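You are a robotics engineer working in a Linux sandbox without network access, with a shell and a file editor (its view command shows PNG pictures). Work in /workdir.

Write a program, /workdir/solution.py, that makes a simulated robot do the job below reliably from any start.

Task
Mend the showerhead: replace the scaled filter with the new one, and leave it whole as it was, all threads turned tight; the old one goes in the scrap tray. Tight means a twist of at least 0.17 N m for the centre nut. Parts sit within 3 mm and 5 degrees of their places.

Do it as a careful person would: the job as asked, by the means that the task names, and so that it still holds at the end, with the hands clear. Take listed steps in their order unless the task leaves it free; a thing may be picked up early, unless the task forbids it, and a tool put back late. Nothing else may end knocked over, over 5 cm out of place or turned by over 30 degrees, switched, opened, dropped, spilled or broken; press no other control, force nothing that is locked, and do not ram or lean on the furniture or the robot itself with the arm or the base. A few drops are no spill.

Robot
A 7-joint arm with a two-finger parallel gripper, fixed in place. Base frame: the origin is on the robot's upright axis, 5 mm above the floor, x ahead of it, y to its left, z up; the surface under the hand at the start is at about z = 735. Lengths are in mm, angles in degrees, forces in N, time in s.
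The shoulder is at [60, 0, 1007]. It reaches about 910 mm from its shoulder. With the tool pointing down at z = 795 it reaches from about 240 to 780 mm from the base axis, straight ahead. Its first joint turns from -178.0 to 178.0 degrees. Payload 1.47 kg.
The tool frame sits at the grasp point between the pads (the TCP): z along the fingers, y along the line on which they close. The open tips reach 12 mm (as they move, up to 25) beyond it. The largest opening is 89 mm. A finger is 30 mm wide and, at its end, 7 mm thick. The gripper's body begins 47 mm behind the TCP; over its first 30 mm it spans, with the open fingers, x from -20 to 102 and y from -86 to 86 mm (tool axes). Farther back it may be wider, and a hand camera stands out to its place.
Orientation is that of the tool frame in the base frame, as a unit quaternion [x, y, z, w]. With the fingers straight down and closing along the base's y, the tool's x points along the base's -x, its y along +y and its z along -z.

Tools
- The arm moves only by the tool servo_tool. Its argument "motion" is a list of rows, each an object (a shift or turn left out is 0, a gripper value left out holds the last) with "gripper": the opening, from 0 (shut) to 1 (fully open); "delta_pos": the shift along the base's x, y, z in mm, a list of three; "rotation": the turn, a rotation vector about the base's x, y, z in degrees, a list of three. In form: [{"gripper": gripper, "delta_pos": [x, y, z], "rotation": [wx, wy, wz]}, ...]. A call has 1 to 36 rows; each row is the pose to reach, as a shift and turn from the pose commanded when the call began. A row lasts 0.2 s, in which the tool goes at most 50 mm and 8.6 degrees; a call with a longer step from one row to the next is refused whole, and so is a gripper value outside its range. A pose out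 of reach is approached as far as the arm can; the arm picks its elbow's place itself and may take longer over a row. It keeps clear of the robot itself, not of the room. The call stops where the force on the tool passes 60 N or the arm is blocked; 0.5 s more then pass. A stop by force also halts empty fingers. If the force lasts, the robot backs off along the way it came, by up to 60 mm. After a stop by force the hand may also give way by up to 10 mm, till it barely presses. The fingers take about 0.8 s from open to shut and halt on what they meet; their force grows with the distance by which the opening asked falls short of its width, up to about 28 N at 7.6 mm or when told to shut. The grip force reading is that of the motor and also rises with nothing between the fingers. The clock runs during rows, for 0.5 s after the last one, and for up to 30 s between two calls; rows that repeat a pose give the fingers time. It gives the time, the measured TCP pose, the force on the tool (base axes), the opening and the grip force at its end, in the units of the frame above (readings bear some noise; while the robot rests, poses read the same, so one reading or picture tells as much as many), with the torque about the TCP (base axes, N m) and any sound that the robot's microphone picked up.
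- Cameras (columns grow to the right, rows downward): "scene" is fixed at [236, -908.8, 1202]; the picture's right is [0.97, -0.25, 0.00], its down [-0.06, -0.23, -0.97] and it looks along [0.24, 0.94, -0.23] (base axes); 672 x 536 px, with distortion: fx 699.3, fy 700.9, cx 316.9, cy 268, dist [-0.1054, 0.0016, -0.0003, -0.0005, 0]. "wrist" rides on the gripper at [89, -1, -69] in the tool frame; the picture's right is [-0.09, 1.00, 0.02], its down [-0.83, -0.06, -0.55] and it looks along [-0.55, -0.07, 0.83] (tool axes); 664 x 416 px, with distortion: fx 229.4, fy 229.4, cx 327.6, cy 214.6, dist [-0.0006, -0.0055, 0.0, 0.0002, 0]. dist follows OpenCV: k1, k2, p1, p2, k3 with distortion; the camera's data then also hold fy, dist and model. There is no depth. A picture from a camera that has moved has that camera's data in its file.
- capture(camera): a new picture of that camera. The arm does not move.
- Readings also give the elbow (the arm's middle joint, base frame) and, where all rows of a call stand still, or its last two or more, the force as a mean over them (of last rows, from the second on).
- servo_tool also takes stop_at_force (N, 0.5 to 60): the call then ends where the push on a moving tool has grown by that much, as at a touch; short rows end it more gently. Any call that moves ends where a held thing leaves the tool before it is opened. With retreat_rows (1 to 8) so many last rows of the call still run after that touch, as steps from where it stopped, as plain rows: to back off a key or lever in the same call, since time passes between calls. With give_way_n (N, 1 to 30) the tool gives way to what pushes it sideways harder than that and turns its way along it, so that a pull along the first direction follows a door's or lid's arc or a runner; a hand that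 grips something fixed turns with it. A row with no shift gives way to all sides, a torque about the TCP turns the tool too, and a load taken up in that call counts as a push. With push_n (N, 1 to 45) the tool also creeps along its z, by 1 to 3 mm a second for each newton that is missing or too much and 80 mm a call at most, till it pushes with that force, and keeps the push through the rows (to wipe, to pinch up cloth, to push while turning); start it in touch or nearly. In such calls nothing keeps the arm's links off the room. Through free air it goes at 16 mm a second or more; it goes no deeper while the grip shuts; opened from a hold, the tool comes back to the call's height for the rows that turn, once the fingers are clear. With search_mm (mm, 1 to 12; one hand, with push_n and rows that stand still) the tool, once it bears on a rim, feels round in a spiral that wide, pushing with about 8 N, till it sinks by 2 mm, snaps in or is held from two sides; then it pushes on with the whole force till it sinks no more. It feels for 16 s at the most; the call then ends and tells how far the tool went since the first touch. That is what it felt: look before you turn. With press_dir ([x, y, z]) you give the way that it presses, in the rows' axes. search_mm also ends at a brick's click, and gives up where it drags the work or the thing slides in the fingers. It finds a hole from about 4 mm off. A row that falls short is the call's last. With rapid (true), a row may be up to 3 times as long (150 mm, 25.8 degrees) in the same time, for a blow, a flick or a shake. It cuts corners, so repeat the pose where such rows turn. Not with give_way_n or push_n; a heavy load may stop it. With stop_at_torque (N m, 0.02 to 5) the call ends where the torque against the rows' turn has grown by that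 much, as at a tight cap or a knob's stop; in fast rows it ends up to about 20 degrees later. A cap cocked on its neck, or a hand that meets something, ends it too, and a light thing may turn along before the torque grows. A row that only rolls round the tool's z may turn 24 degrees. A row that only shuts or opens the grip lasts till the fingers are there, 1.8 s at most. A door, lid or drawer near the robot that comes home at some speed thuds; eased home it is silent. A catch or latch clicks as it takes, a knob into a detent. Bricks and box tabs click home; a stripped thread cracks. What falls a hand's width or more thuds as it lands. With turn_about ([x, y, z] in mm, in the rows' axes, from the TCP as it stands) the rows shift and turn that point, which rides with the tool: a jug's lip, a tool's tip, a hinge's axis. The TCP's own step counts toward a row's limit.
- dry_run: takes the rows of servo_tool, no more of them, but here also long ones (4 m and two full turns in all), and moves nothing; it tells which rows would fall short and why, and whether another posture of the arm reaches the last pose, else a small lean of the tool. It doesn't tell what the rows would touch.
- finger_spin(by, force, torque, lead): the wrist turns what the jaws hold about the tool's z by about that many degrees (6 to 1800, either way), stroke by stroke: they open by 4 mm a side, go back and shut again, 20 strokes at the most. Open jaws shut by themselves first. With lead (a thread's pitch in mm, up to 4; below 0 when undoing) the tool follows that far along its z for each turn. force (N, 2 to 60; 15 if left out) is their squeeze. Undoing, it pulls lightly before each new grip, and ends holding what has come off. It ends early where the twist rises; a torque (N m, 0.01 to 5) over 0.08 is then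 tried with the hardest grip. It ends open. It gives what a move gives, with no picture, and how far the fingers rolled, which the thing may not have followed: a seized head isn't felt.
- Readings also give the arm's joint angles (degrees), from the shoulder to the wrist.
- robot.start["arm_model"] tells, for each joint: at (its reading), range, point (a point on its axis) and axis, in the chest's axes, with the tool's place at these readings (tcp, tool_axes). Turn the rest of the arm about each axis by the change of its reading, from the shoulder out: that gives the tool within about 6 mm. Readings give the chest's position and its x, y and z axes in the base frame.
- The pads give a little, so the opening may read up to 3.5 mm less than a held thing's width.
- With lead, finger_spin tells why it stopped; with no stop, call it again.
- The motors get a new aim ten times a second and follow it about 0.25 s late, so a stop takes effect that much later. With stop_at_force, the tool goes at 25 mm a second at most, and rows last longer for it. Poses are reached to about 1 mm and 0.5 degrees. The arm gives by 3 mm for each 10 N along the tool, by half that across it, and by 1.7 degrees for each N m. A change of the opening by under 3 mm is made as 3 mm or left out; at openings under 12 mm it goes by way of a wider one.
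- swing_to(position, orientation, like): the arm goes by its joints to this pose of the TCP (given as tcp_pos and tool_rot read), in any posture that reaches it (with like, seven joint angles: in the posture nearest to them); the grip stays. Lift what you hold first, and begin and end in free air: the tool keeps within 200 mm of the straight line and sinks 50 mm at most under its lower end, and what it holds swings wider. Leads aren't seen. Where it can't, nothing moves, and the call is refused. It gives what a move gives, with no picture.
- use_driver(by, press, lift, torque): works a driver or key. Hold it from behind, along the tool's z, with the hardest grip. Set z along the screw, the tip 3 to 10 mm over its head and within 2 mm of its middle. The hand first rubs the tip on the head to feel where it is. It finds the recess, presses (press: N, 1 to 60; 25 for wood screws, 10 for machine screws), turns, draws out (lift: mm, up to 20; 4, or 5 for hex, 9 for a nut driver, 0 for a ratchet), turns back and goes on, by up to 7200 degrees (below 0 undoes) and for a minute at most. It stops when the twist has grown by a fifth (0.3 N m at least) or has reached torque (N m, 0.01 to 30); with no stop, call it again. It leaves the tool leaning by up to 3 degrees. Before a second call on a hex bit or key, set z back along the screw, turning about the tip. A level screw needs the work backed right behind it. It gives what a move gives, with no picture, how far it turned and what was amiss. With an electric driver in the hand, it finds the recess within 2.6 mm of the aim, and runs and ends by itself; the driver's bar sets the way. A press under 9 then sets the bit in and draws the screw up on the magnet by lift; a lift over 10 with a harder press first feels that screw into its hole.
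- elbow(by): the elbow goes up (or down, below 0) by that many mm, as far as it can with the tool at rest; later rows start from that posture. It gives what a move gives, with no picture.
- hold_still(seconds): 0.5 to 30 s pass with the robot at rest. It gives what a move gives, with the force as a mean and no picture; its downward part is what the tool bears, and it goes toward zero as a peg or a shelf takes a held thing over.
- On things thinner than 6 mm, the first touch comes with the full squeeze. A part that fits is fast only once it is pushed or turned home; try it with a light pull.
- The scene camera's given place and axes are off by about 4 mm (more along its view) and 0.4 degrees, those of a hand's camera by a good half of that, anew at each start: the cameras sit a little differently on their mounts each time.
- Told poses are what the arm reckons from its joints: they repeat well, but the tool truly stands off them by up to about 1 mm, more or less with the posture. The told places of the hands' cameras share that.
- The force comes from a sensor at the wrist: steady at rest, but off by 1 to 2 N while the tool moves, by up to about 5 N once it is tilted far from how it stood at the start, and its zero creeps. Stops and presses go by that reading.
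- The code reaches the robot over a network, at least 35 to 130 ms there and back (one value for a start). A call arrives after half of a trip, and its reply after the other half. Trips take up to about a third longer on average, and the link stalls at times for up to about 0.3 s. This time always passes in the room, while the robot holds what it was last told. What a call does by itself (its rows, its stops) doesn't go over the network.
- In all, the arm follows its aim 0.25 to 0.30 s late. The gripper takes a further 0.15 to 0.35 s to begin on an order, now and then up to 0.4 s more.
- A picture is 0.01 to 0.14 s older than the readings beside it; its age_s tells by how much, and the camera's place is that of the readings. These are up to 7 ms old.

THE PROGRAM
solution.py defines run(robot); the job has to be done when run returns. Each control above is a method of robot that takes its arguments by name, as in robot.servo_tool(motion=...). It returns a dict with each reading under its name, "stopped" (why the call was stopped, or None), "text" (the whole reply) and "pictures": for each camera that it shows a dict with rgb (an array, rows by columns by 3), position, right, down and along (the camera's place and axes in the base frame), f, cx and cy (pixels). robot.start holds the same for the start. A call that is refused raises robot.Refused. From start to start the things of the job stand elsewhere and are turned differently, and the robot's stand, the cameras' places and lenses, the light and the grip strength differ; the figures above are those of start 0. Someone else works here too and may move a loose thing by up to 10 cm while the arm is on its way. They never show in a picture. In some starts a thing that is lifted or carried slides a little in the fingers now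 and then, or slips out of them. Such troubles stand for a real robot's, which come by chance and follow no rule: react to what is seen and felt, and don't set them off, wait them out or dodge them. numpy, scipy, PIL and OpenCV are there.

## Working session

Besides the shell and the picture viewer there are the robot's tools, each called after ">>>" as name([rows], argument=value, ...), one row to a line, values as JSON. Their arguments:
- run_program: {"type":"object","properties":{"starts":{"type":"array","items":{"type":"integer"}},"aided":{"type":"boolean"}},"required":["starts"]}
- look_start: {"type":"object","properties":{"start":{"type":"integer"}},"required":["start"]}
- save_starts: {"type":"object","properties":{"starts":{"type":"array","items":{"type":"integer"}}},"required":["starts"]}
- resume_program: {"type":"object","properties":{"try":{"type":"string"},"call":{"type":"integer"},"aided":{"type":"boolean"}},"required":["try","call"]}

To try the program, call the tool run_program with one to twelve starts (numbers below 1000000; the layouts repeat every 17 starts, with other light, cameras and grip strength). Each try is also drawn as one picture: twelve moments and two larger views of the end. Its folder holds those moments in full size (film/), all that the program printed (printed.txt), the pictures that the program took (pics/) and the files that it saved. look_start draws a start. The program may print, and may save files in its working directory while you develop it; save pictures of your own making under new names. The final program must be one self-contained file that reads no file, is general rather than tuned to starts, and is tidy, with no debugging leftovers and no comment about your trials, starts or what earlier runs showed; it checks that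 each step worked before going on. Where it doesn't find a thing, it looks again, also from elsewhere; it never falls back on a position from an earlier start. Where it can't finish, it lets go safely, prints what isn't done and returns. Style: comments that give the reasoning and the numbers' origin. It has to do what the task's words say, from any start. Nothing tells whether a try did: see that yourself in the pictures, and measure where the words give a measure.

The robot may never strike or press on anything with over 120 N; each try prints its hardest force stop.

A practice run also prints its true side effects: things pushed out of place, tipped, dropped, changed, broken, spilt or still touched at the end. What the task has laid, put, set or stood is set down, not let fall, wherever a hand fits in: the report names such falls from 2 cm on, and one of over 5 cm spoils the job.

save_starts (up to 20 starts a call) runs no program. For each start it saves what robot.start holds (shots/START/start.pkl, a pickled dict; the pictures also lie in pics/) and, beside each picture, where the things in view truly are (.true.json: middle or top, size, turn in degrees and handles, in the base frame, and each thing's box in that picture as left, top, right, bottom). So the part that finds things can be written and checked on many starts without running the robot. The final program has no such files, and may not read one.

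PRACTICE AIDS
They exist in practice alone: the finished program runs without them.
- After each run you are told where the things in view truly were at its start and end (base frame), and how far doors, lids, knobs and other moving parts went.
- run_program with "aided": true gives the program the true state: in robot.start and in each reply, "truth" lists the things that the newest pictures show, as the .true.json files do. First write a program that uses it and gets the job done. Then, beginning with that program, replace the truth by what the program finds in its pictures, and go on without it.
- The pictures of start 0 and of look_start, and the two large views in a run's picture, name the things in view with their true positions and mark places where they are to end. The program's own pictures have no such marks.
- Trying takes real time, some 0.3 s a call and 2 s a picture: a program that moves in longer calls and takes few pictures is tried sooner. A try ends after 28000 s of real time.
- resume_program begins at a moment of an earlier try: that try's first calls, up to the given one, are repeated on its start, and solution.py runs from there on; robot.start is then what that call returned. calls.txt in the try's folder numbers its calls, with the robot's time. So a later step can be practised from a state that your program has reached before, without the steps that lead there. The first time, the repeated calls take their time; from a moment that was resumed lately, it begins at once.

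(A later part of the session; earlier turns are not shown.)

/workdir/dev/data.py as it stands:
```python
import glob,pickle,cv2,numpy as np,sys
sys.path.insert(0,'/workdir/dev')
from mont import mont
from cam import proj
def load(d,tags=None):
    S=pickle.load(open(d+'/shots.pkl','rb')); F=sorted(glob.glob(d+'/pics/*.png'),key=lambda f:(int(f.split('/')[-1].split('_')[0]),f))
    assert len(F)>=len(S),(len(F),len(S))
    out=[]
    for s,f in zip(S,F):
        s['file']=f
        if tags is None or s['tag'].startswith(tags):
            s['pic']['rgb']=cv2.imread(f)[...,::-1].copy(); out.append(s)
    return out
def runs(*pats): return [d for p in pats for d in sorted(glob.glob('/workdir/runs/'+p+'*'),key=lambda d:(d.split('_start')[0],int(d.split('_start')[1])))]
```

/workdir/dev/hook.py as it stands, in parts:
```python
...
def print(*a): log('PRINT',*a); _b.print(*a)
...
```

```bash
cd /workdir && cat src/d_job.py
```

```text
# ---------------------------------------------------------------- the job

LOOKOUT_HEIGHT = 1180.0     # clears the tallest thing even where a swing sinks by 50
LEAN_COST = 12.0            # a degree of lean, in units of crowding: upright grips are the surest
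SWIVEL_COST = 3.0           # a degree of the elbow's swivel, likewise
PITCH = 1.0                 # the stud is M6
PULLS = (3.0, 7.0)          # rises that pull on a fast nut with about 5 and 11 N
FIRM = 0.23                 # the twist asked for, and a third more
TIGHT = 0.32                # the twist aimed at, which is well within what the pads can give
ATTEMPTS = 12               # for each step: a part may slide in the fingers any time that it is lifted


def lookout(angle, span=510.0, roll=0.0, lean=0.0):
    return np.array([*(SHOULDER[:2] + span * unit(angle)), LOOKOUT_HEIGHT, angle + roll, lean])


class Job:
    def __init__(self, robot):
        self.arm = Arm(robot)
        self.parts = self.nut, self.face, self.disc, self.scaled, self.new = head_parts()
        self.views, self.grey, self.room = [], None, None
        self.stud = self.handle = None          # the stud's axis at the spray face's top; the handle's direction
        self.held = self.in_hand = None         # the part in the fingers; its top's middle in the tool frame
        self.as_gripped = None                  # where that top was when it was gripped, and the view of it
        self.shunned = []                       # places that have proved bad for setting things down

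    def steps(self):
        """The leaflet's steps in its order, with the measuring that they need."""
        return [("look over the table", self.survey),
                ("measure the head", self.measure_head),
                ("take off the centre nut", lambda: self.move(self.nut, self.park)),
                ("measure the open head", self.measure_finely),
                ("take off the spray face", lambda: self.move(self.face, self.park)),
                ("take off the spreader disc", lambda: self.move(self.disc, self.park)),
                ("scrap the scaled filter", lambda: self.move(self.scaled, self.scrap, self.scrap_place)),
                ("fit the new filter", lambda: self.move(self.new, self.fit, self.seat)),
                ("refit the spreader disc", lambda: self.move(self.disc, self.fit, self.seat)),
                ("refit the spray face", lambda: self.move(self.face, self.fit, self.seat)),
                ("screw the centre nut tight", lambda: self.move(self.nut, self.screw_on, self.seat))]

    def seat(self, part):
        return self.stud + part.seat * UP

    def scrap_place(self, part):
        return np.append(self.room.tray[0], self.room.table + TRAY_FLOOR + part.height)

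    def over_stud(self, part, gap):
        return self.stud + (STUD_TOP - FACE_TOP + gap + part.height) * UP

    def held_top(self):
        return self.arm.tcp + self.arm.tool.apply(self.in_hand)

    # ------------------------------------------------------------ looking round

    def look_from(self, lookouts):
        views = []
        for pose in lookouts:
            self.arm.circle_to(pose)
            views.append(self.arm.look())
        return views

    def look_again(self):
        """Fresh views from high up, from other places than those of the first survey."""
        angle = bearing(self.stud)
        if self.room:
            self.travel(lookout(angle), WIDEST)
        views = self.look_from([lookout(angle + by, 660, lean=25) for by in (-30, -15, 0, 15, 30)]
                               + [lookout(angle + by) for by in (25, -25, 0)])
        self.arm.swing_to(lookout(angle))
        return views

    def glance_round(self):
        """Find the rig roughly by turning the hand on the spot, close in: there may be a wall beside the table."""
        arm, views = self.arm, []
        start = bearing(arm.pose)
        if not arm.go(lookout(start, min(distance(arm.pose), 540), arm.pose[3] - start), grip=WIDEST):
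            raise Trouble("the arm can't rise")
        for angle in start - np.copysign(30, start) * np.array([0, 1, 2, -1, 3, 4]):
            arm.swing_to(lookout(angle))
            views += self.look_from([lookout(angle, roll=roll) for roll in (-90, -135, 90, 135, 0)])
            rig = find_rig(views, table_grey(views, lookout(start / 2)))        # the table lies toward the front
            if rig:
                return rig
        raise Trouble("the showerhead is not to be seen")

    def survey(self):
        """Find the head, the new filter and the tray, and map all else that stands there."""
        arm, rig = self.arm, self.glance_round()
        angle = bearing(rig[0])
        angles = angle + np.linspace(1, -1, 7) * np.copysign(54, bearing(arm.pose) - angle)
        arm.swing_to(lookout(angles[0]))
        self.views = self.look_from([lookout(angle, 610, lean=15) for angle in angles])
        self.grey = table_grey(self.views, lookout(angle))
        rig = find_rig(self.views, self.grey) or rig
        # Views from either side, along the table, give the heights of things.
        angle = bearing(rig[0])
        self.views += self.look_from([lookout(angle + by, roll=-115 * np.sign(by))
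                                      for by in (-10, -28, -46, 10, 28, 46)])
        arm.circle_to(lookout(angle))
        middle, self.handle = find_rig(self.views, self.grey) or rig
        self.set_stud(np.append(middle, TABLE_GUESS + FACE_TOP), self.parts[:4])
        for look in (lambda: self.views, self.look_again):
            views = look()
            tray = find_tray(views, self.grey, middle, MAP_HALF, TABLE_GUESS)
            filters = spot(views, self.grey, self.new, middle, 450, TABLE_GUESS + self.new.height + np.array([-8, 8]))
            if tray and filters:
                self.new.place = filters[0]
                self.room = Room(arm, self.views, self.grey, TABLE_GUESS, self.stud, self.handle, tray, self.parts)
                return self.choose_swivel()
        raise Trouble(f"the {'new filter' if tray else 'scrap tray'} is not to be seen")

    def choose_swivel(self):
        """Work with the elbow up, unless something tall between robot and work is better passed by its side."""
        arm, costs = self.arm, {}
        stops = [(part, part.place) for part in self.parts] + [(self.scaled, self.scrap_place(self.scaled))]
        for arm.swivel in (0.0, -65.0, 65.0):
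            grips = [[self.room.grip_heading(*stop, lean, 0)[0] for lean in LEANS] for stop in stops]
            strokes = [self.room.sweep(self.nut, lean)[0] for lean in LEANS]
            worst = (np.vstack([grips, strokes]) + LEAN_COST * np.abs(LEANS)).min(axis=1).max()
            costs[arm.swivel] = worst + SWIVEL_COST * abs(arm.swivel)
        arm.swivel = min(costs, key=costs.get)
        arm.swing_to(lookout(bearing(self.stud)))

    def set_stud(self, stud, parts_on_it):
        self.stud = stud
        for part in parts_on_it:
            part.place = self.seat(part)

    def sight_face(self, rolls, lift, reach):
        """Sightings of the spray face, each from the lowest clear pose near a roll and at least lift over it."""
        sightings = []
        for roll in rolls:
            choices = [(by, lean, rise) for by in (0, -20, 20) for lean in LEANS for rise in range(0, 100, 15)]
            poses = [pose_holding([0, 0, lift], self.stud + rise * UP, bearing(self.stud) + roll + by, lean)
                     for by, lean, rise in choices]
            crowding = self.room.crowding(poses, hand_balls(WIDEST))
            best = np.argmin(crowding + np.abs(choices) @ [0.5, 3, 1])
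            if crowding[best] < MARGIN ** 2:
                self.travel(poses[best], WIDEST)
                view = self.arm.look()
                middle, size, score = fit_top(view, self.face, self.stud, reach, np.arange(0.82, 1.2, 0.025))
                if score > 0.28:
                    sightings.append((view, middle, size))
        return sightings

    def measure_head(self):
        """Find the stud by sight and its height by touch, well enough to take the nut."""
        arm, nut = self.arm, self.nut
        sightings = self.sight_face((-60, 0, 60), 125, 30)
        if sightings:
            self.stud = np.median([middle for _, middle, _ in sightings], axis=0)
        sightings += self.sight_face((120, 40, -40, -120), 70, 25)
        if len(sightings) < 2:
            raise Trouble("the spray face can't be made out")
        self.set_stud(calibrate(sightings, self.face.radius)[1], self.parts[:4])
        nut_top, face_top = self.touch_head(0, nut.seat + 12, nut.seat - 12), None
        if nut_top:
            self.stud[2] = nut_top - nut.height
            face_top = self.touch_head(2 * nut.radius + 12, nut.seat + 5, -6)      # astride the nut
        if not face_top or nut_top - face_top < 0.8 * nut.height:
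            raise Trouble("the head doesn't feel as it looks")
        arm.mount, stud, scale = calibrate(sightings, self.face.radius, face_top)
        for part in self.parts:
            part.resize(scale)
        self.set_stud(stud, self.parts[:4])
        table = face_top - scale * FACE_TOP
        nut.place[2], self.new.place[2] = nut_top, table + self.new.height
        for view in self.views:
            view.remount(arm.mount)
        self.room = Room(arm, self.views, self.grey, table, stud, self.handle, self.room.tray, self.parts)

    def measure_finely(self):
        """With the nut gone all nozzles show, and the camera can be calibrated to a few tenths."""
        sightings = self.sight_face((-90, 90), 115, 8) + self.sight_face((120, 60, 0, -60, -120), 50, 8)
        if len(sightings) < 2:
            raise Trouble("the spray face can't be made out")
        self.arm.mount, stud, scale = calibrate(sightings, self.face.radius, self.stud[2])
        for part in self.parts:
            part.resize(scale)
        self.set_stud(stud, self.parts[1:4])
        self.room.table = stud[2] - scale * (stud[2] - self.room.table)
        for part in (self.nut, self.new):
            part.place[2] = self.room.table + part.height

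    def touch_head(self, opening, start, end):
        """The height at which the fingertips meet the head, between start and end over the face. Else None."""
        arm = self.arm
        lean, low, high = self.nut_stroke()
        level = tips_at(self.stud, opening, (low + high) / 2, lean)
        self.travel(raised(level, start + 8), opening)
        touched = arm.feel(raised(level, end), force=3, step=1)
        height = self.stud[2] + arm.tcp[2] - level[2]
        arm.go(raised(level, start + 8))
        return height if touched else None

    def sighted(self, part, place, reach, least=0.35):
        """Where the part's top shows, within reach of place and at that height. Else None."""
        view = self.arm.look()
        for model in (part, replace(part, dots=())):        # where chrome mirrors the dark hand, only its rim shows
            middle, _, score = fit_top(view, model, place, reach)
            if score > least:
                return middle
        return None

    def search(self, part):
        """Find the part, near its place or else anywhere. Gives its centre and the direction of its top."""
        for look, half in ((lambda: self.look_round(part.place), 170), (self.look_again, 470)):
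            views = look()
            grid, possible = self.room.resting_places(part, part.place, half)
            centres = grid[possible & likely_cells(views, self.grey, part, grid)]
            for _ in range(4):
                score, guess, _ = fit_body(part, views, centres) if len(centres) else (0, None, None)
                if score < 0.3:
                    break
                near, close = distance(centres, guess) < 25, self.look_round(guess, 100)
                score, centre, axis = fit_body(part, close, centres[near])
                if score > 0.42 and np.linalg.norm(centres - centre, axis=1).min() < 6:
                    return centre, top_direction(part, close, centre, axis)
                centres = centres[~near]
        raise Trouble(f"the {part.name} is not to be seen")

    def recover(self, part):
        """Find a part that was moved or has fallen. Unless it stands upright on the table, stand it there."""
        centre, top = self.search(part)
        tilt = np.degrees(np.arccos(top[2]))
        part.place = centre + part.drop(tilt) * UP
        part.upset = tilt > 10 or abs(centre[2] - part.height / 2 - self.room.table) > 2.5
        if part.upset:
            self.stand_up(part, centre, top)
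        else:
            part.place[2] = self.room.table + part.height

    def look_round(self, place, height=170):
        """Views of the place from three sides, with the hand at least that height over the table."""
        views, angle = [], bearing(place)
        over = SHOULDER[:2] + min(distance(place), 640) * unit(angle)
        for heading in angle + np.array([-115, 0, 115]):
            level = np.array([*(over + 30 * unit(heading)), self.room.table, heading, 0])
            poses = raised(level, np.arange(height, 430, 15))
            crowding = self.room.crowding(poses, self.balls(WIDEST))
            if crowding.min() < MARGIN ** 2:
                self.travel(poses[crowding.argmin()], None if self.held else WIDEST)
                views.append(self.arm.look())
        return views or [self.arm.look()]

    # ------------------------------------------------------------ carrying

    def balls(self, opening):
        """Balls that enclose the whole hand and what it holds."""
        balls = [hand_balls(opening), finger_balls(opening)]
        if self.held:
            rim = [(*(self.held.radius * unit(angle)), -self.held.height) for angle in range(0, 360, 60)]
            foot = self.in_hand + self.arm.tool.inv().apply(rim + [(0, 0, -self.held.height)])
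            balls.append(np.column_stack([foot, np.zeros(len(foot))]))
        return np.vstack(balls)

    def travel(self, pose, opening=None):
        arm = self.arm
        if opening is not None and abs(opening - arm.opening) > 3:
            arm.grip(opening)
        arrived = arm.go(*self.room.way(arm.pose, pose, self.balls(arm.opening)))
        self.check_held()
        if not arrived:
            arm.go(raised(arm.pose, 30))
            self.room.caution += 70
            self.shunned.append(pose[:3])
            raise Mishap("the arm was stopped on its way")

    def check_held(self):
        """The fingers shut on nothing once a part has left them."""
        part = self.held
        if part and self.arm.opening < 2 * part.radius - 6:
            part.place, self.held = np.append(self.held_top()[:2], self.room.table + part.height), None
            part.turned += self.arm.pose[3]
            part.upset = distance(part.place, self.stud) > 4
            if not part.upset:
                part.place = self.seat(part)
            self.arm.go(raised(self.arm.pose, 30))
            raise Mishap(f"the {part.name} slipped out of the fingers")
< truncated lines 280-290 >
... here and at the goal. The lean stays while a part is held."""
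        liked = bearing(self.stud) + part.turned
        choices = []
        for lean in LEANS:
            onward, arrival = self.room.grip_heading(part, goal(part), lean, bearing(self.stud)) if goal else (0, None)
            cost, heading = self.room.grip_heading(part, part.place, lean, arrival + part.turned if goal else liked)
            choices.append((cost + onward + LEAN_COST * abs(lean), heading, lean))
        cost, heading, lean = min(choices)
        if cost > 1e5:
            raise Trouble(f"the {part.name} is out of reach")
        return part.grip_pose(part.place, heading, lean)

    def approach(self, part, goal):
        """Come over the part and see it from there, since it may have been moved. Gives the grip pose."""
        for _ in range(8):
            if part.upset:
                self.recover(part)
                continue
            pose = self.choose_grip(part, goal)
            self.travel(hover(pose), part.opening)
            seen = self.sighted(part, part.place, 18)
            if seen is None:
                self.recover(part)
                continue
            off, part.place = distance(seen, part.place), seen
            if off < 3:
                return part.grip_pose(seen, *pose[3:])
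        raise Trouble(f"the {part.name} is not to be found")

    def take(self, part, goal):
        if part is self.nut and distance(part.place, self.stud) < 10 and self.feel_for_nut():
            return self.unscrew()
        self.grasp(part, self.approach(part, goal), part.depth + 8)
        self.as_gripped = (part.place, self.arm.look())
        self.lift(part)

    def grasp(self, part, pose, start):
        """Feel down to the pose from start over it, and shut the fingers on the part."""
        arm = self.arm
        arm.go(raised(pose, start))
        if arm.feel(pose, force=5, step=3):
            arm.go(raised(pose, arm.tcp[2] - pose[2] + 1.5))        # the tips come forward as they shut
        arm.grip(0)
        if abs(arm.opening - 2 * part.radius) > 3:
            arm.grip(part.opening)
            arm.go(hover(pose))
            self.room.failed_grips.append(pose)
            raise Mishap(f"the fingers didn't get a proper hold of the {part.name}")

    def stand_up(self, part, centre, axis):
        """Park a fallen part, turned upright by the hand's lean. From upside down it only gets to its side."""
        pose, lean, tilt = self.room.righting_grip(part, centre, axis)
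        self.travel(raised(pose, part.radius + 25), part.opening)
        self.grasp(part, pose, part.radius + 20)
        # Carry it by the point that will be its height over the table once it is down.
        upward = (attitude(pose) * attitude(np.append(pose[:4], lean)).inv()).apply(UP)
        part.place = centre + (part.height - part.drop(tilt)) * upward
        self.lift(part)
        self.park(part, lean)

    def lift(self, part):
        """Lift the gripped part straight up, off the stud if it is on it."""
        arm, top = self.arm, part.place
        self.held, self.in_hand, part.place = part, arm.tool.inv().apply(top - arm.tcp), None
        self.in_hand[1] = 0         # the fingers have centred it
        part.turned -= arm.pose[3]
        rise = self.over_stud(part, MARGIN)[2] - top[2] if distance(top, self.stud) < 10 else 25
        gripped = arm.pose
        risen = arm.go(raised(gripped, rise), step=8)
        self.check_held()
        if not risen:
            arm.go(gripped)
            self.release(part)
            raise Mishap(f"the {part.name} didn't come away")

    def release(self, part):
        arm = self.arm
        part.place, self.held = self.held_top(), None
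        part.turned += arm.pose[3]
        arm.grip(part.opening - 4)
        arm.go(hover(arm.pose))

    def set_down(self, part, place, heading, lean):
        """Lower the held part until it stands, and let go. Tells whether it did stand at that height."""
        arm = self.arm
        pose = pose_holding(self.in_hand, place, heading, lean)
        self.travel(raised(pose, 35))
        touched = arm.feel(raised(pose, 6), step=4) or arm.feel(raised(pose, -8), force=3)
        self.check_held()
        if touched and arm.tcp[2] - pose[2] < 10:
            self.release(part)
            return True
        arm.go(raised(pose, 35))
        return False

    def park(self, part, lean=None):
        """Stand the held part on free table, and see that it stands there."""
        lean = self.arm.pose[4] if lean is None else lean
        for _ in range(3):
            place, heading = self.room.parking_place(part, lean, self.arm.pose[3], self.shunned)
            if self.set_down(part, place, heading, lean):
                part.place[2] = place[2]
                seen = self.sighted(part, part.place, 18)
                if seen is None:
                    raise Mishap(f"the {part.name} doesn't stand where it was put")
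                part.place = seen
                return
            self.shunned.append(place)
        raise Trouble(f"the {part.name} can't be set down")

    def scrap(self, part):
        """Stand the part in the tray, after a look whether that is still where it was."""
        room, lean = self.room, self.arm.pose[4]
        for _ in range(3):
            cost, heading = room.grip_heading(part, self.scrap_place(part), lean, self.arm.pose[3])
            if cost > 1e5:
                raise Mishap("the scrap tray is out of reach with this grip")
            self.travel(pose_holding(self.in_hand, self.scrap_place(part) + 60 * UP, heading, lean))
            tray = find_tray([self.arm.look()], self.grey, room.tray[0], 200, room.table)
            if tray and distance(tray[0], room.tray[0]) < 15:
                if not self.set_down(part, self.scrap_place(part), heading, lean):
                    raise Mishap(f"the {part.name} didn't reach the tray's floor")
                if self.sighted(part, part.place, 25, least=0.25) is None:
                    raise Mishap(f"the {part.name} doesn't show in the tray")
                return
            if not tray:
                self.park(part)
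                tray = find_tray(self.look_again(), self.grey, self.stud, MAP_HALF, room.table)
            if not tray:
                raise Trouble("the scrap tray is not to be seen")
            room.place_tray(tray)
            if not self.held:
                break
        raise Mishap("the scrap tray was moved")

    # ------------------------------------------------------------ work at the stud

    def steered(self, top):
        """The next pose on the held part's way to top. The arm settles up to 1 off, so aim by what it reads."""
        return self.arm.pose + np.append((top - self.held_top()) * [0.7, 0.7, 1], [0, 0])

    def line_up(self, part, heading):
        """Bring the held part to just over the stud's end."""
        arm = self.arm
        self.travel(pose_holding(self.in_hand, self.over_stud(part, MARGIN), heading, arm.pose[4]))
        if part is not self.nut and slid(part, *self.as_gripped, arm.look()) > 0.7:     # the holes have 1.3 of play
            raise Mishap(f"the {part.name} has slid in the fingers")
        for gap in (12, 8, 4):
            arm.go(self.steered(self.over_stud(part, gap)))

    def back_off(self, part, why):
        self.check_held()
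        self.arm.go(raised(self.arm.pose, self.over_stud(part, MARGIN)[2] - self.held_top()[2]), step=8)
        part.upset = True
        raise Mishap(why)

    def fit(self, part):
        """Slide the held part down the stud onto its seat."""
        arm, aim, snags = self.arm, self.seat(part), 0
        self.line_up(part, self.room.grip_heading(part, aim, arm.pose[4], -part.turned)[1])
        while True:         # in steps of 8, aiming anew each time; a touch without headway is a snag
            before = self.held_top()[2] - aim[2]
            touched = arm.feel(self.steered(aim + max(before - 8, -4) * UP), step=2 if before > 12 else 1)
            self.check_held()
            left = self.held_top()[2] - aim[2]
            if left < (1.5 if touched else -3):
                break
            if touched and before - left < 1:
                snags += 1
                if snags > 2:
                    self.back_off(part, f"the {part.name} sticks {left:.0f} mm over its seat")
                arm.go(arm.pose, arm.pose, push_n=6, search_mm=3, press_dir=[0, 0, -1])
                aim[:2] = self.held_top()[:2]
        self.release(part)
        part.place = self.seat(part)
        seen = self.sighted(part, part.place, 6)
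        if seen is None or distance(seen, self.stud) > 2.5:
            raise Mishap(f"the {part.name} doesn't sit in its place")

    def nut_stroke(self):
        """The lean and the two end headings with which the nut is best turned."""
        strokes = [(self.room.sweep(self.nut, lean), lean) for lean in LEANS]
        (_, low, high), lean = min(strokes, key=lambda stroke: stroke[0][0] + LEAN_COST * abs(stroke[1]))
        return lean, low, high

    def nut_pose(self, heading, lean):
        return self.nut.grip_pose(self.nut.place, heading, lean)

    def regrip_nut(self, heading, lean):
        """Let the nut go, turn back to the heading and take it again. Gives the force read while clear of it."""
        arm = self.arm
        arm.grip(self.nut.opening - 4)
        arm.roll_to(self.nut_pose(heading, lean))
        idle = arm.upward_force()
        arm.grip(0)
        if abs(arm.opening - 2 * self.nut.radius) > 4:
            arm.grip(self.nut.opening)
            arm.go(hover(arm.pose))
            raise Mishap("the centre nut is not on the stud")
        return idle

    def thread_holds(self, pose, idle):
        """Pull up from the pose: a nut in its thread holds back, a free one comes along."""
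        for rise in PULLS:
            self.arm.go(raised(pose, rise))
            if self.arm.upward_force() < idle - 2.5:
                self.arm.go(pose)
                return True
        return False

    def feel_for_nut(self):
        """Whether the nut is on the stud; if so, its place is taken from the touch."""
        top = self.touch_head(0, self.nut.seat + 12, self.nut.seat - 3)
        if top:
            self.nut.place = np.append(self.stud[:2], top)
        return bool(top)

    def unscrew(self):
        """Undo the nut stroke by stroke, rising with it, and lift it off."""
        arm, nut = self.arm, self.nut
        lean, low, high = self.nut_stroke()
        self.travel(raised(self.nut_pose(low, lean), 25), nut.opening - 4)
        if arm.feel(self.nut_pose(low, lean), step=3):
            arm.go(hover(arm.pose))
            raise Mishap("the fingers didn't get down beside the centre nut")
        for _ in range(int(12 * 360 / (high - low))):          # the stud has room for 8 turns
            idle = self.regrip_nut(low, lean)
            arm.roll_to(self.nut_pose(high, lean))
            nut.place[2] = min(nut.place[2] + PITCH * (high - low) / 360, self.over_stud(nut, 0)[2])
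            if not self.thread_holds(self.nut_pose(high, lean), idle):
                nut.place[2] += PULLS[-1]
                return self.lift(nut)
        raise Trouble("the centre nut doesn't come off")

    def screw_on(self, nut):
        """Start the held nut on its thread, turn it tight, and feel that it is down on the face."""
        arm = self.arm
        lean = arm.pose[4]
        _, low, high = self.room.sweep(nut, lean)
        self.line_up(nut, high)
        idle = arm.upward_force()
        if not arm.feel(self.steered(self.seat(nut) - UP), step=1):
            self.back_off(nut, "the centre nut missed the stud")
        top = self.held_top()
        turn = [pose_holding(self.in_hand, top, heading, lean) for heading in np.arange(high, low - 1, -5)]
        arm.go(*turn, push_n=3, press_dir=[0, 0, -1])
        if not self.thread_holds(raised(arm.pose, 3 * GIVE), idle):
            self.back_off(nut, "the centre nut didn't catch its thread")
        self.release(nut)
        nut.place[:2] = self.stud[:2]
        twist = self.tighten()
        arm.grip(nut.opening)
        arm.go(raised(arm.pose, 30))
        if not self.feel_for_nut():
            raise Mishap("the centre nut is not on the stud")
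        if nut.place[2] > self.seat(nut)[2] + 1.5:
            self.unscrew()
            raise Mishap("the centre nut jammed before it was down")
        print(f"The centre nut is down on the face and tight at {twist:.2f} N m.")

    def tighten(self):
        """Run the nut down until it resists, then turn in small steps. Gives the twist reached."""
        arm, nut = self.arm, self.nut
        lean, low, high = self.nut_stroke()
        self.travel(raised(self.nut_pose(high, lean), 25))
        arm.feel(self.nut_pose(high, lean), step=3)
        firm, bears = [], False
        for _ in range(int(12 * 360 / (high - low))):
            self.regrip_nut(high, lean)
            nut.place[2] = max(nut.place[2] - PITCH * (high - low) / 360, self.seat(nut)[2])
            # The twist grows by 0.016 a degree once the nut bears, and a stop comes some 10 degrees late.
            if not bears and arm.roll_to(self.nut_pose(low, lean), turn=8, stop_at_torque=0.1):
                bears = arm.twist > 0.08
                continue
            for heading in np.arange(arm.pose[3] - 3, low - 4, -3):
                arm.go(self.nut_pose(heading, lean))
                firm += [arm.twist] * (arm.twist > FIRM)
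                # Readings chatter, so three must agree. Slick pads may slide before the twist aimed at.
                if len(firm) >= 3 and min(firm[-3:]) > TIGHT or len(firm) > 12:
                    return np.median(firm[-3:])
            bears = bool(firm)
        raise Trouble("the centre nut doesn't get tight")

    def leave(self):
        """End with nothing in the fingers and the hand well over the work."""
        arm = self.arm
        try:
            if self.held:
                self.park(self.held)
        except Trouble:
            if self.held:
                arm.feel(raised(arm.pose, self.room.table - arm.pose[2]), step=3)
        arm.grip(min(arm.opening + 14, WIDEST))
        poses = raised(arm.pose, np.arange(0, 130, 10))
        arm.go(poses[max(reachable(poses, arm.swivel, 10).sum() - 1, 0)])


def persist(step):
    """Do the step, and begin it anew after a mishap."""
    for _ in range(ATTEMPTS):
        try:
            return step()
        except Mishap as mishap:
            print(f"Mishap: {mishap}.")
    raise Trouble(f"{ATTEMPTS} attempts have failed")


def run(robot):
    job = Job(robot)
    steps = job.steps()
    try:
        while steps:
            persist(steps[0][1])
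            steps.pop(0)
        print("The showerhead is mended.")
    except (Trouble, robot.Refused) as trouble:
        print(f"Stopped: {trouble}. Not done: {', '.join(name for name, _ in steps)}.")
    job.leave()
```

```bash
cd /workdir && ls runs/035_start173 runs/033_start173; sed -n 400,408p runs/035_start173/calls.txt | cut -c1-700; cat runs/033_start173/printed.txt
```

```text
runs/033_start173:
calls.txt
film
film.png
pics
printed.txt
solution.py

runs/035_start173:
calls.txt
film
film.png
log.txt
mycalls.txt
pics
printed.txt
room.npz
shots.pkl
solution.py
400 627.7 s servo_tool
401 628.7 s servo_tool
402 629.8 s servo_tool
403 630.8 s servo_tool
404 631.8 s servo_tool
405 633.3 s servo_tool
406 634.5 s servo_tool
407 635.5 s servo_tool
408 636.5 s hold_still
Stopped: the spray face can't be set down. Not done: take off the spray face, take off the spreader disc, scrap the scaled filter, fit the new filter, refit the spreader disc, refit the spray face, screw the centre nut tight.
```

```bash
cd /workdir && tail -40 runs/033_start173/calls.txt | tr '\n' ';'; ls runs/033_start173/pics | tail -8; ls runs/033_start173/film; sed -n 278,292p src/d_job.py; grep -h "stop" runs/035_start173/mycalls.txt | cut -c1-330 | head -20
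```

```text
226 360.1 s capture;227 363.3 s servo_tool;228 364.4 s hold_still;229 364.4 s capture;230 367.6 s servo_tool;231 368.7 s hold_still;232 368.7 s capture;233 371.9 s servo_tool;234 373.0 s hold_still;235 373.0 s capture;236 376.2 s servo_tool;237 377.3 s hold_still;238 377.3 s capture;239 378.8 s servo_tool;240 383.4 s servo_tool;241 384.4 s hold_still;242 384.4 s capture;243 385.3 s servo_tool;244 387.5 s servo_tool;245 389.5 s servo_tool;246 390.5 s hold_still;247 390.5 s capture;248 392.5 s servo_tool;249 396.3 s servo_tool;250 398.5 s servo_tool;251 401.1 s servo_tool;252 402.3 s servo_tool;253 410.5 s servo_tool;254 411.5 s servo_tool;255 413.7 s servo_tool;256 416.3 s servo_tool;257 417.3 s servo_tool;258 421.7 s servo_tool;259 423.9 s servo_tool;260 426.5 s servo_tool;261 427.5 s servo_tool;262 429.9 s servo_tool;263 430.8 s servo_tool;264 432.2 s servo_tool;265 433.6 s servo_tool;272_wrist.json
272_wrist.png
275_wrist.json
275_wrist.png
279_wrist.json
279_wrist.png
285_wrist.json
285_wrist.png
00_0s.png
01_24s.png
02_40s.png
03_70s.png
04_104s.png
05_136s.png
06_160s.png
07_199s.png
08_247s.png
09_307s.png
10_368s.png
11_434s.png
            self.arm.go(raised(self.arm.pose, 30))
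            raise Mishap(f"the {part.name} slipped out of the fingers")

    def move(self, part, put, goal=None):
        """Take the part and put it. If a mishap has left it in the fingers, it is set down and gripped anew."""
        if self.held and put != self.park:
            self.park(part)
        if not self.held:
            self.take(part, goal)
        put(part)

    def choose_grip(self, part, goal):
        """The grip pose that is clearest both here and at the goal. The lean stays while a part is held."""
        liked = bearing(self.stud) + part.turned
        choices = []
331 serv travel/line_up 512.1 (([579.,278.4,861.8,28.2,0.]),([-114.6,124.2,93.8])) F [1.6, 0.0, -0.1] Tz -0.02 o 0.0 j3 19.0 heard: thud stopped in row 9: the held thing left the tool; the commanded pose is now the measured one
```

View /workdir/runs/033_start173/film.png

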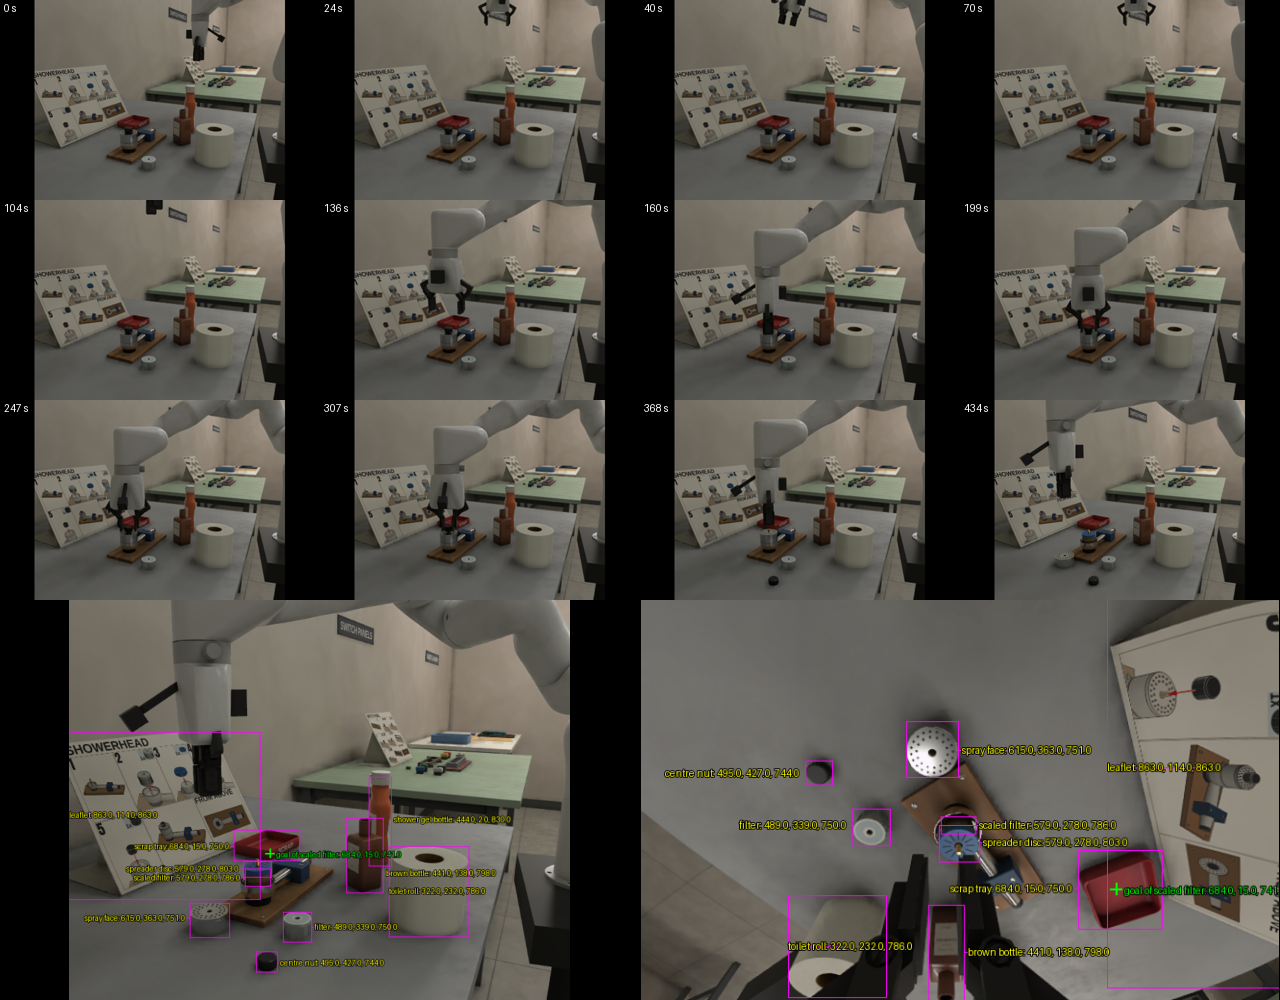

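```bash
cd /workdir
python3 - <<'E'
import json,glob,numpy as np
for r in ('033','035'):
    fs=sorted(glob.glob(f'runs/{r}_start173/pics/*wrist.json'))
    print(r,len(fs))
    for f in fs[25:38]:
        d=json.load(open(f)); print(f[-14:],np.round(d['position'],1),np.round(d['along'],2))
E
grep -n "spray face" runs/035_start173/log.txt | sed -n 14,24p | cut -c1-220; grep -n "set_down" runs/035_start173/mycalls.txt | head -14 | cut -c1-330; grep -n "calibrate\|touch_head" runs/035_start173/log.txt | cut -c1-200
```

```text
033 36
100_wrist.json [579.4 190.4 957.5] [-0.02  0.47 -0.88]
250_wrist.json [467.5 512.9 879.6] [ 0.17 -0.43 -0.88]
255_wrist.json [620.3 196.7 995.5] [-0.25  0.4  -0.88]
259_wrist.json [536.5 358.8 995.2] [ 0.25 -0.4  -0.88]
262_wrist.json [501.9 326.2 930.4] [ 0.41 -0.22 -0.88]
265_wrist.json [582.7 367.9 930.5] [ 0.01 -0.47 -0.88]
269_wrist.json [659.3 319.2 930.4] [-0.4  -0.24 -0.88]
272_wrist.json [655.2 228.1 930.2] [-0.41  0.22 -0.88]
275_wrist.json [574.2 186.4 930.4] [-0.01  0.47 -0.88]
279_wrist.json [659.7 318.9 932.3] [-0.4  -0.25 -0.88]
285_wrist.json [659.  319.2 888.4] [-0.4  -0.25 -0.88]
035 80
099_wrist.json [579.9 190.7 956.9] [-0.02  0.47 -0.88]
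252_wrist.json [430.8 335.6 878.7] [ 0.17 -0.44 -0.88]
256_wrist.json [620.6 197.8 995.4] [-0.25  0.4  -0.88]
261_wrist.json [535.5 358.9 995.8] [ 0.25 -0.4  -0.88]
264_wrist.json [501.6 327.6 930.4] [ 0.41 -0.23 -0.88]
267_wrist.json [582.2 369.5 930.5] [ 0.01 -0.47 -0.88]
270_wrist.json [658.9 320.6 930.1] [-0.4  -0.25 -0.88]
274_wrist.json [655.1 229.8 930.3] [-0.42  0.22 -0.88]
277_wrist.json [574.9 187.5 930. ] [-0.02  0.47 -0.88]
281_wrist.json [659.2 320.5 933. ] [-0.4  -0.25 -0.88]
286_wrist.json [659.2 320.  888.2] [-0.4  -0.25 -0.88]
295_wrist.json [466.7 380.4 885.6] [-0.4  -0.25 -0.88]
299_wrist.json [659.5 320.3 937.4] [-0.4  -0.25 -0.88]
33:fit_top pic34 sight_face/measure_finely spray face [578.83 278.59 811.94] off [0.29 0.29] k 1.000 s 0.56 true [579.0, 278.0, 812.0] tilt 0 yaw -97.0
35:choose_grip spray face [578.91 278.34 819.56  28.21   0.  ] roll 0
36:fit_top pic35 sighted/approach spray face [578.9  278.13 811.95] off [-0.01 -0.2 ] k 1.000 s 0.66 true [579.0, 278.0, 812.0] tilt 0 yaw -97.0
37:release spray face [386.48 338.52 764.35] over table -0.56 over seat [-192.43   60.18  -47.6 ] in hand [0.22 0.   8.05] t 394.8
38:fit_top pic37 sighted/park spray face [386.81 339.16 764.91] off [0.33 0.64] k 1.000 s 0.64 true [387.0, 339.0, 764.0] tilt 0 yaw -97.0
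64:choose_grip spray face [386.81 339.16 772.52  28.21   0.  ] roll -18
65:fit_top pic61 sighted/approach spray face [386.76 339.23 764.91] off [-0.05  0.07] k 1.000 s 0.66 true [387.0, 339.0, 764.0] tilt 0 yaw -97.0
66:slid spray face 0.0
67:release spray face [578.91 279.24 809.21] over table 44.30 over seat [-0.    0.91 -2.74] in hand [-0.2   0.    7.59] t 635.5
68:fit_top pic64 sighted/fit spray face [578.34 279.23 811.95] off [-0.57  0.9 ] k 1.000 s 0.66 true [579.0, 279.0, 812.0] tilt 0 yaw -95.0
210:211 serv travel/set_down 321.8 (([458.5,248.4,799.9,108.2,0.]),([0.2,0.1,0.3])) F [1.1, -0.2, -0.5] Tz -0.01 o 23.5 j3 23.3
211:212 serv feel/set_down 324.0 (([458.5,248.4,770.9,108.2,0.]),([0.3,-0.1,-0.])) F [1.1, -0.2, -0.5] Tz -0.02 o 23.5 j3 21.6
212:213 serv feel/set_down 325.9 (([458.5,248.4,756.9,108.2,0.]),([0.5,0.4,8.5])) F [1.1, -0.2, 0.0] Tz -0.02 o 23.5 j3 21.3
214:215 serv release/set_down 328.1 (([458.5,248.4,810.4,108.2,0.]),([-0.5,0.6,0.3])) F [1.2, 0.0, -0.4] Tz -0.02 o 35.9 j3 24.0
252:251 serv travel/set_down 388.4 (([386.3,338.2,808.,28.2,0.]),([-0.3,0.1,0.1])) F [1.1, -0.4, -0.4] Tz -0.01 o 53.2 j3 10.6
253:252 serv feel/set_down 390.6 (([386.3,338.2,779.,28.2,0.]),([0.1,0.5,-0.5])) F [1.1, -0.4, -0.4] Tz -0.01 o 53.2 j3 10.0
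254:253 serv feel/set_down 392.6 (([386.3,338.2,765.,28.2,0.]),([-0.,0.2,7.4])) F [1.0, -0.4, 0.0] Tz -0.02 o 53.2 j3 9.8
256:255 serv release/set_down 394.8 (([386.3,338.2,817.4,28.2,0.]),([-0.7,-0.2,-0.])) F [0.9, -0.5, -0.3] Tz -0.02 o 65.6 j3 11.0
270:268 serv travel/set_down 416.3 (([440.5,428.2,797.9,68.2,0.]),([-0.5,0.3,0.2])) F [1.2, -0.6, -0.3] Tz -0.01 o 42.9 j3 16.0
271:269 serv feel/set_down 418.5 (([440.5,428.2,768.9,68.2,0.]),([0.1,0.1,-0.5])) F [1.2, -0.5, -0.2] Tz -0.01 o 42.9 j3 15.1
272:270 serv feel/set_down 420.6 (([440.5,428.2,754.9,68.2,0.]),([0.3,0.,7.9])) F [1.1, -0.4, 0.3] Tz -0.01 o 42.9 j3 14.9
274:272 serv release/set_down 422.8 (([440.5,428.2,807.8,68.2,0.]),([-0.6,-0.2,0.2])) F [1.2, -0.7, -0.2] Tz -0.01 o 54.8 j3 16.3
290:287 serv travel/set_down 447.3 (([684.6,17.9,815.7,18.2,0.]),([-0.4,0.1,0.])) F [1.1, -0.3, -0.4] Tz 0.0 o 39.2 j3 0.6 mean force: [1.2, -0.39, -0.65]
291:288 serv feel/set_down 449.6 (([684.6,17.9,786.7,18.2,0.]),([-0.3,0.1,-0.1])) F [1.0, -0.4, -0.6] Tz -0.01 o 39.2 j3 0.6
18:calibrate [-0.06  1.38  0.9   0.15 -0.15 -0.05] [578.54 278.29 812.01] 0.964238228745373
19:touch_head 826.3413601349979 (0.0, -61.27386933469564, 108.72613066530437)
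20:touch_head 811.9442985457672 (0.0, -61.27386933469564, 108.72613066530437)
21:calibrate [-0.06  1.34  0.94  0.15 -0.15 -0.04] [578.54 278.29 811.94] 0.9643391673097924
24:touch_head 826.6413601349979 (0.0, -61.77817042257395, 108.22182957742605)
34:calibrate [-0.3   1.5   1.73  0.16 -0.2  -0.07] [578.91 278.34 811.95] 0.9954220201443574
108:touch_head 826.0413601349978 (0.0, -61.77817042257395, 108.22182957742605)
```

```bash
cd /workdir && ls -d runs/034*; for d in runs/034*; do ls $d; cat $d/printed.txt | tail -20 | cut -c1-400; tail -5 $d/calls.txt; done; echo; grep -h "left the tool" -B1 -A2 runs/0{29,30,31}*/mycalls.txt | cut -c1-260 | head -40
```

```text
runs/034_start173
calls.txt
film
film.png
pics
printed.txt
solution.py
['t: 394.3', 'tcp_pos: [691.9, 192.5, 797.0]', 'tool_rot: [0.97, 0.241, 0.001, -0.001]', 'contact_force: [1.1, -0.4, -0.1]', 'opening: 0.0', 'gripper_force: 22.7']
[('spray face', [579.0, 278.0, 798.0], 0)]
[('spray face', [579.0, 278.0, 798.0], 0, [785.0, 812.0])]
248 385.8 s servo_tool
249 389.5 s servo_tool
250 391.7 s servo_tool
251 394.3 s servo_tool
252 394.4 s capture

284 hold take/move 436.8  F [-0.4, 0.3, 0.1] Tz 0.03 o 56.0 j3 3.0 mean force: [-0.45, 0.41, 0.0]
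286 serv lift/take 438.2 (([579.1,270.9,873.3,27.5,0.]),([-0.3,-0.2,-17.4])) F [-0.2, 0.3, 0.0] Tz 0.01 o 45.2 j3 3.3 stopped in row 5: the held thing left the tool; the commanded pose is now the measured one
287 serv check_held/lift 439.6 (([578.8,270.7,885.9,27.7,0.]),([0.,0.1,0.1])) F [-0.4, 0.5, -0.3] Tz 0.02 o 0.0 j3 3.5
# PRINT Mishap: the spray face slipped out of the fingers.
--
314 serv lift/take 477.1 (([579.1,271.,863.4,27.5,0.]),([-0.3,-0.2,0.2])) F [-0.4, 0.5, -0.2] Tz 0.02 o 44.8 j3 5.3
315 serv travel/set_down 480.2 (([369.4,331.1,796.,27.5,0.]),([105.8,-30.6,-0.6])) F [-0.7, 0.5, -0.4] Tz 0.02 o 32.0 j3 7.3 stopped in row 12: the held thing left the tool; the commanded pose is now the measured one
316 serv check_held/travel 481.0 (([475.2,300.5,825.4,27.7,-0.1]),([-0.4,-0.3,-0.2])) F [-0.5, 0.4, -0.3] Tz 0.01 o 0.0 j3 7.8
# PRINT Mishap: the spreader disc slipped out of the fingers.
--
239 serv lift/take 374.5 (([631.4,222.1,871.1,21.2,0.]),([0.2,0.3,0.2])) F [-0.5, 0.2, 0.0] Tz -0.01 o 43.5 j3 5.2
240 serv travel/set_down 378.4 (([565.7,354.2,805.5,21.2,0.]),([0.3,0.2,-0.4])) F [-0.4, 0.0, 0.3] Tz -0.01 o 32.6 j3 7.0 stopped in row 16: the held thing left the tool; the commanded pose is now the measured one
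241 serv check_held/travel 379.3 (([566.,354.4,835.1,21.1,-0.2]),([-0.4,0.,0.4])) F [-0.8, -0.1, 0.6] Tz -0.01 o 0.0 j3 7.3
# PRINT Mishap: the spreader disc slipped out of the fingers.
--
384 serv lift/take 599.4 (([361.4,339.8,787.3,31.8,0.]),([0.2,-0.7,0.2])) F [-0.1, 0.2, 0.2] Tz 0.01 o 44.8 j3 26.0
385 serv travel/line_up 601.0 (([570.,316.1,865.7,31.8,0.]),([-150.4,16.3,-71.5])) F [0.0, 0.0, 0.6] Tz 0.01 o 28.9 j3 23.8 stopped in row 6: the held thing left the tool; the commanded pose is now the measured one
386 serv check_held/travel 601.8 (([419.6,332.4,824.2,31.7,0.1]),([-0.3,-0.5,0.3])) F [0.2, 0.6, 0.5] Tz 0.01 o 0.0 j3 25.2
# PRINT Mishap: the spreader disc slipped out of the fingers.
--
255 serv lift/take 406.2 (([599.6,147.3,872.,15.3,0.]),([-1.4,0.4,0.3])) F [-0.3, -0.2, -0.1] Tz 0.0 o 43.6 j3 3.1
256 serv travel/set_down 410.4 (([694.5,27.3,805.6,15.3,0.]),([-0.9,-0.3,0.5])) F [-0.2, -0.4, 0.2] Tz 0.0 o 32.8 j3 0.5 stopped in row 17: the held thing left the tool; the commanded pose is now the measured one
257 serv check_held/travel 411.4 (([693.6,27.,836.1,15.5,0.2]),([0.,0.1,0.4])) F [0.2, 0.0, 0.3] Tz 0.0 o 0.0 j3 0.6
# PRINT Mishap: the spreader disc slipped out of the fingers.
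--
228 serv lift/take 352.1 (([508.,-357.8,872.8,-38.6,0.]),([0.1,-0.1,0.2])) F [-0.2, 0.3, -0.5] Tz -0.02 o 56.0 j3 2.0
229 serv travel/set_down 355.2 (([585.8,-243.7,805.3,-38.6,0.]),([-13.9,-20.2,0.4])) F [-0.2, 0.2, 0.0] Tz 0.0 o 0.4 j3 3.8 stopped in row 11: the held thing left the tool; the commanded pose is now the measured one
230 serv check_held/travel 356.1 (([571.9,-263.9,835.7,-38.9,-0.]),([0.1,-0.3,0.2])) F [-0.1, 0.2, 0.2] Tz -0.01 o 0.0 j3 3.8
# PRINT Mishap: the spray face slipped out of the fingers.
--
243 serv travel/set_down 402.3 (([243.5,531.6,804.6,48.9,0.]),([-0.4,-1.3,-1.2])) F [0.2, -0.2, -0.4] Tz 0.03 o 56.5 j3 10.9 hardest press of base, trunk or arm so far: 71 N
244 serv feel/set_down 404.4 (([243.5,531.6,775.6,48.9,0.]),([0.7,1.7,11.7])) F [-0.1, -1.1, 8.2] Tz 0.01 o 29.2 j3 10.6 hardest press of base, trunk or arm so far: 71 N stopped in row 7: the held thing left the tool; the commanded pose is now the measured one
245 serv check_held/set_down 405.4 (([244.2,533.3,817.3,48.9,0.3]),([-0.6,-1.6,-1.2])) F [0.1, -0.2, 0.3] Tz 0.03 o 0.0 j3 11.2 hardest press of base, trunk or arm so far: 71 N
# PRINT Mishap: the spray face slipped out of the fingers.
--
209 serv lift/unscrew 334.0 (([578.6,277.2,862.8,108.1,0.]),([-0.2,-0.4,0.2])) F [-0.5, 0.5, -0.1] Tz 0.0 o 23.2 j3 21.2
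210 serv travel/set_down 338.2 (([458.3,193.2,798.8,8.1,0.]),([12.3,7.6,-0.3])) F [-0.4, 0.3, -0.1] Tz 0.01 o 0.0 j3 7.9 stopped in row 17: the held thing left the tool; the commanded pose is now the measured one
211 serv check_held/travel 339.0 (([470.6,200.8,828.5,18.1,0.3]),([-1.2,0.2,-0.4])) F [0.1, 0.2, -0.2] Tz 0.0 o 0.0 j3 8.4
# PRINT Mishap: the centre nut slipped out of the fingers.
```

View /workdir/runs/033_start173/pics/285_wrist.png

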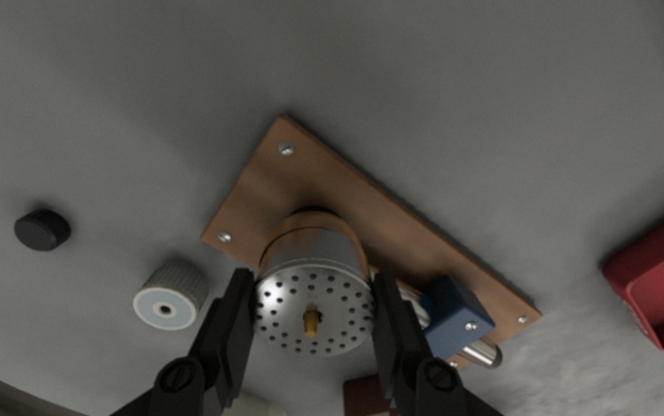

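```bash
cd /workdir && grep -l "hardest press" runs/0{2,3}*/mycalls.txt; for f in $(grep -l "hardest press" runs/0{29,30,31,35}*/mycalls.txt); do echo $f; grep -m1 -B6 -A6 "hardest press" $f | cut -c1-260; tail -1 $f; done; cat runs/034_start173/solution.py | head -30; cat dev/force.py
```

```text
runs/030_start145/mycalls.txt
runs/030_start145/mycalls.txt
234 serv feel/grasp 382.7 (([471.3,471.8,819.2,48.9,0.]),([0.7,-0.6,0.1])) F [0.0, 0.2, 0.3] Tz 0.02 o 72.9 j3 6.0
235 serv grip/grasp 384.7 (([471.3,471.8,819.2,48.9,0.]),([0.7,-0.7,0.1])) F [0.0, 0.0, 0.4] Tz 0.02 o 56.5 j3 6.0 mean force: [0.09, 0.12, 0.43]
236 hold take/move 385.9  F [0.1, 0.1, 0.4] Tz 0.02 o 56.5 j3 6.0 mean force: [0.06, 0.08, 0.4]
238 serv lift/take 388.1 (([471.3,471.8,872.6,48.9,0.]),([0.3,-0.7,0.])) F [0.0, 0.2, -0.5] Tz 0.01 o 56.5 j3 6.5
239 serv travel/set_down 393.1 (([261.5,423.6,804.6,48.9,0.]),([0.7,-0.7,0.])) F [0.1, -0.1, -0.8] Tz 0.02 o 56.5 j3 9.7
240 serv feel/set_down 395.4 (([261.5,423.6,775.6,48.9,0.]),([2.7,5.9,8.3])) F [0.4, -0.1, -0.6] Tz 0.03 o 56.5 j3 9.3 the forearm leant on something, up to 30 N
241 serv feel/set_down 398.1 (([261.5,423.6,761.6,48.9,0.]),([7.3,19.3,25.])) F [0.1, 0.2, -0.1] Tz 0.04 o 56.5 j3 9.1 the forearm leant on something, up to 71 N hardest press of base, trunk or arm so far: 71 N stopped in row 10: the arm was blocked (forearm o
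242 serv set_down/park 399.1 (([261.5,423.6,804.6,48.9,0.]),([-0.3,-0.8,-0.6])) F [0.4, -0.1, -0.7] Tz 0.01 o 56.5 j3 10.1 hardest press of base, trunk or arm so far: 71 N
243 serv travel/set_down 402.3 (([243.5,531.6,804.6,48.9,0.]),([-0.4,-1.3,-1.2])) F [0.2, -0.2, -0.4] Tz 0.03 o 56.5 j3 10.9 hardest press of base, trunk or arm so far: 71 N
244 serv feel/set_down 404.4 (([243.5,531.6,775.6,48.9,0.]),([0.7,1.7,11.7])) F [-0.1, -1.1, 8.2] Tz 0.01 o 29.2 j3 10.6 hardest press of base, trunk or arm so far: 71 N stopped in row 7: the held thing left the tool; the commanded pose is now the measured one
245 serv check_held/set_down 405.4 (([244.2,533.3,817.3,48.9,0.3]),([-0.6,-1.6,-1.2])) F [0.1, -0.2, 0.3] Tz 0.03 o 0.0 j3 11.2 hardest press of base, trunk or arm so far: 71 N
# PRINT Mishap: the spray face slipped out of the fingers.
246 serv grip/travel 407.2 (([244.2,533.3,817.3,48.9,0.3]),([-0.8,-1.6,-1.6])) F [0.2, -0.2, 0.5] Tz 0.02 o 88.8 j3 11.2 mean force: [0.14, -0.07, 0.31] hardest press of base, trunk or arm so far: 71 N
# SUM calls 555 t 943.7 j [ 78.  37.  20. 121.] swivel 0 elbow 61 F 12 tw 18 [0.3, 0.28, 0.25, 0.19, 0.14, 0.32, 0.49]
def run(robot):
    s=robot.start
    print([l for l in s['text'].split('\n') if not l.startswith(('chest','elbow','joint','torque','truth'))])
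    print([(t['name'],t['centre'],t.get('tilt')) for t in s.get('truth',[]) if 'face' in t['name']])
    r=robot.capture(camera='wrist')
    print([(t['name'],t['centre'],t.get('tilt'),t.get('foot_top_z')) for t in r.get('truth',[]) if 'face' in t['name']])
import sys,re,numpy as np
sys.path.insert(0,'dev')
from data import runs
for d in runs(*sys.argv[2:]):
    L=open(d+'/mycalls.txt').read().split('\n')
    for i,l in enumerate(L):
        m=re.search(r' F (\[.*?\])',l)
        if m and np.linalg.norm(eval(m.group(1)))>float(sys.argv[1]): print(d[14:],l[:200])
```

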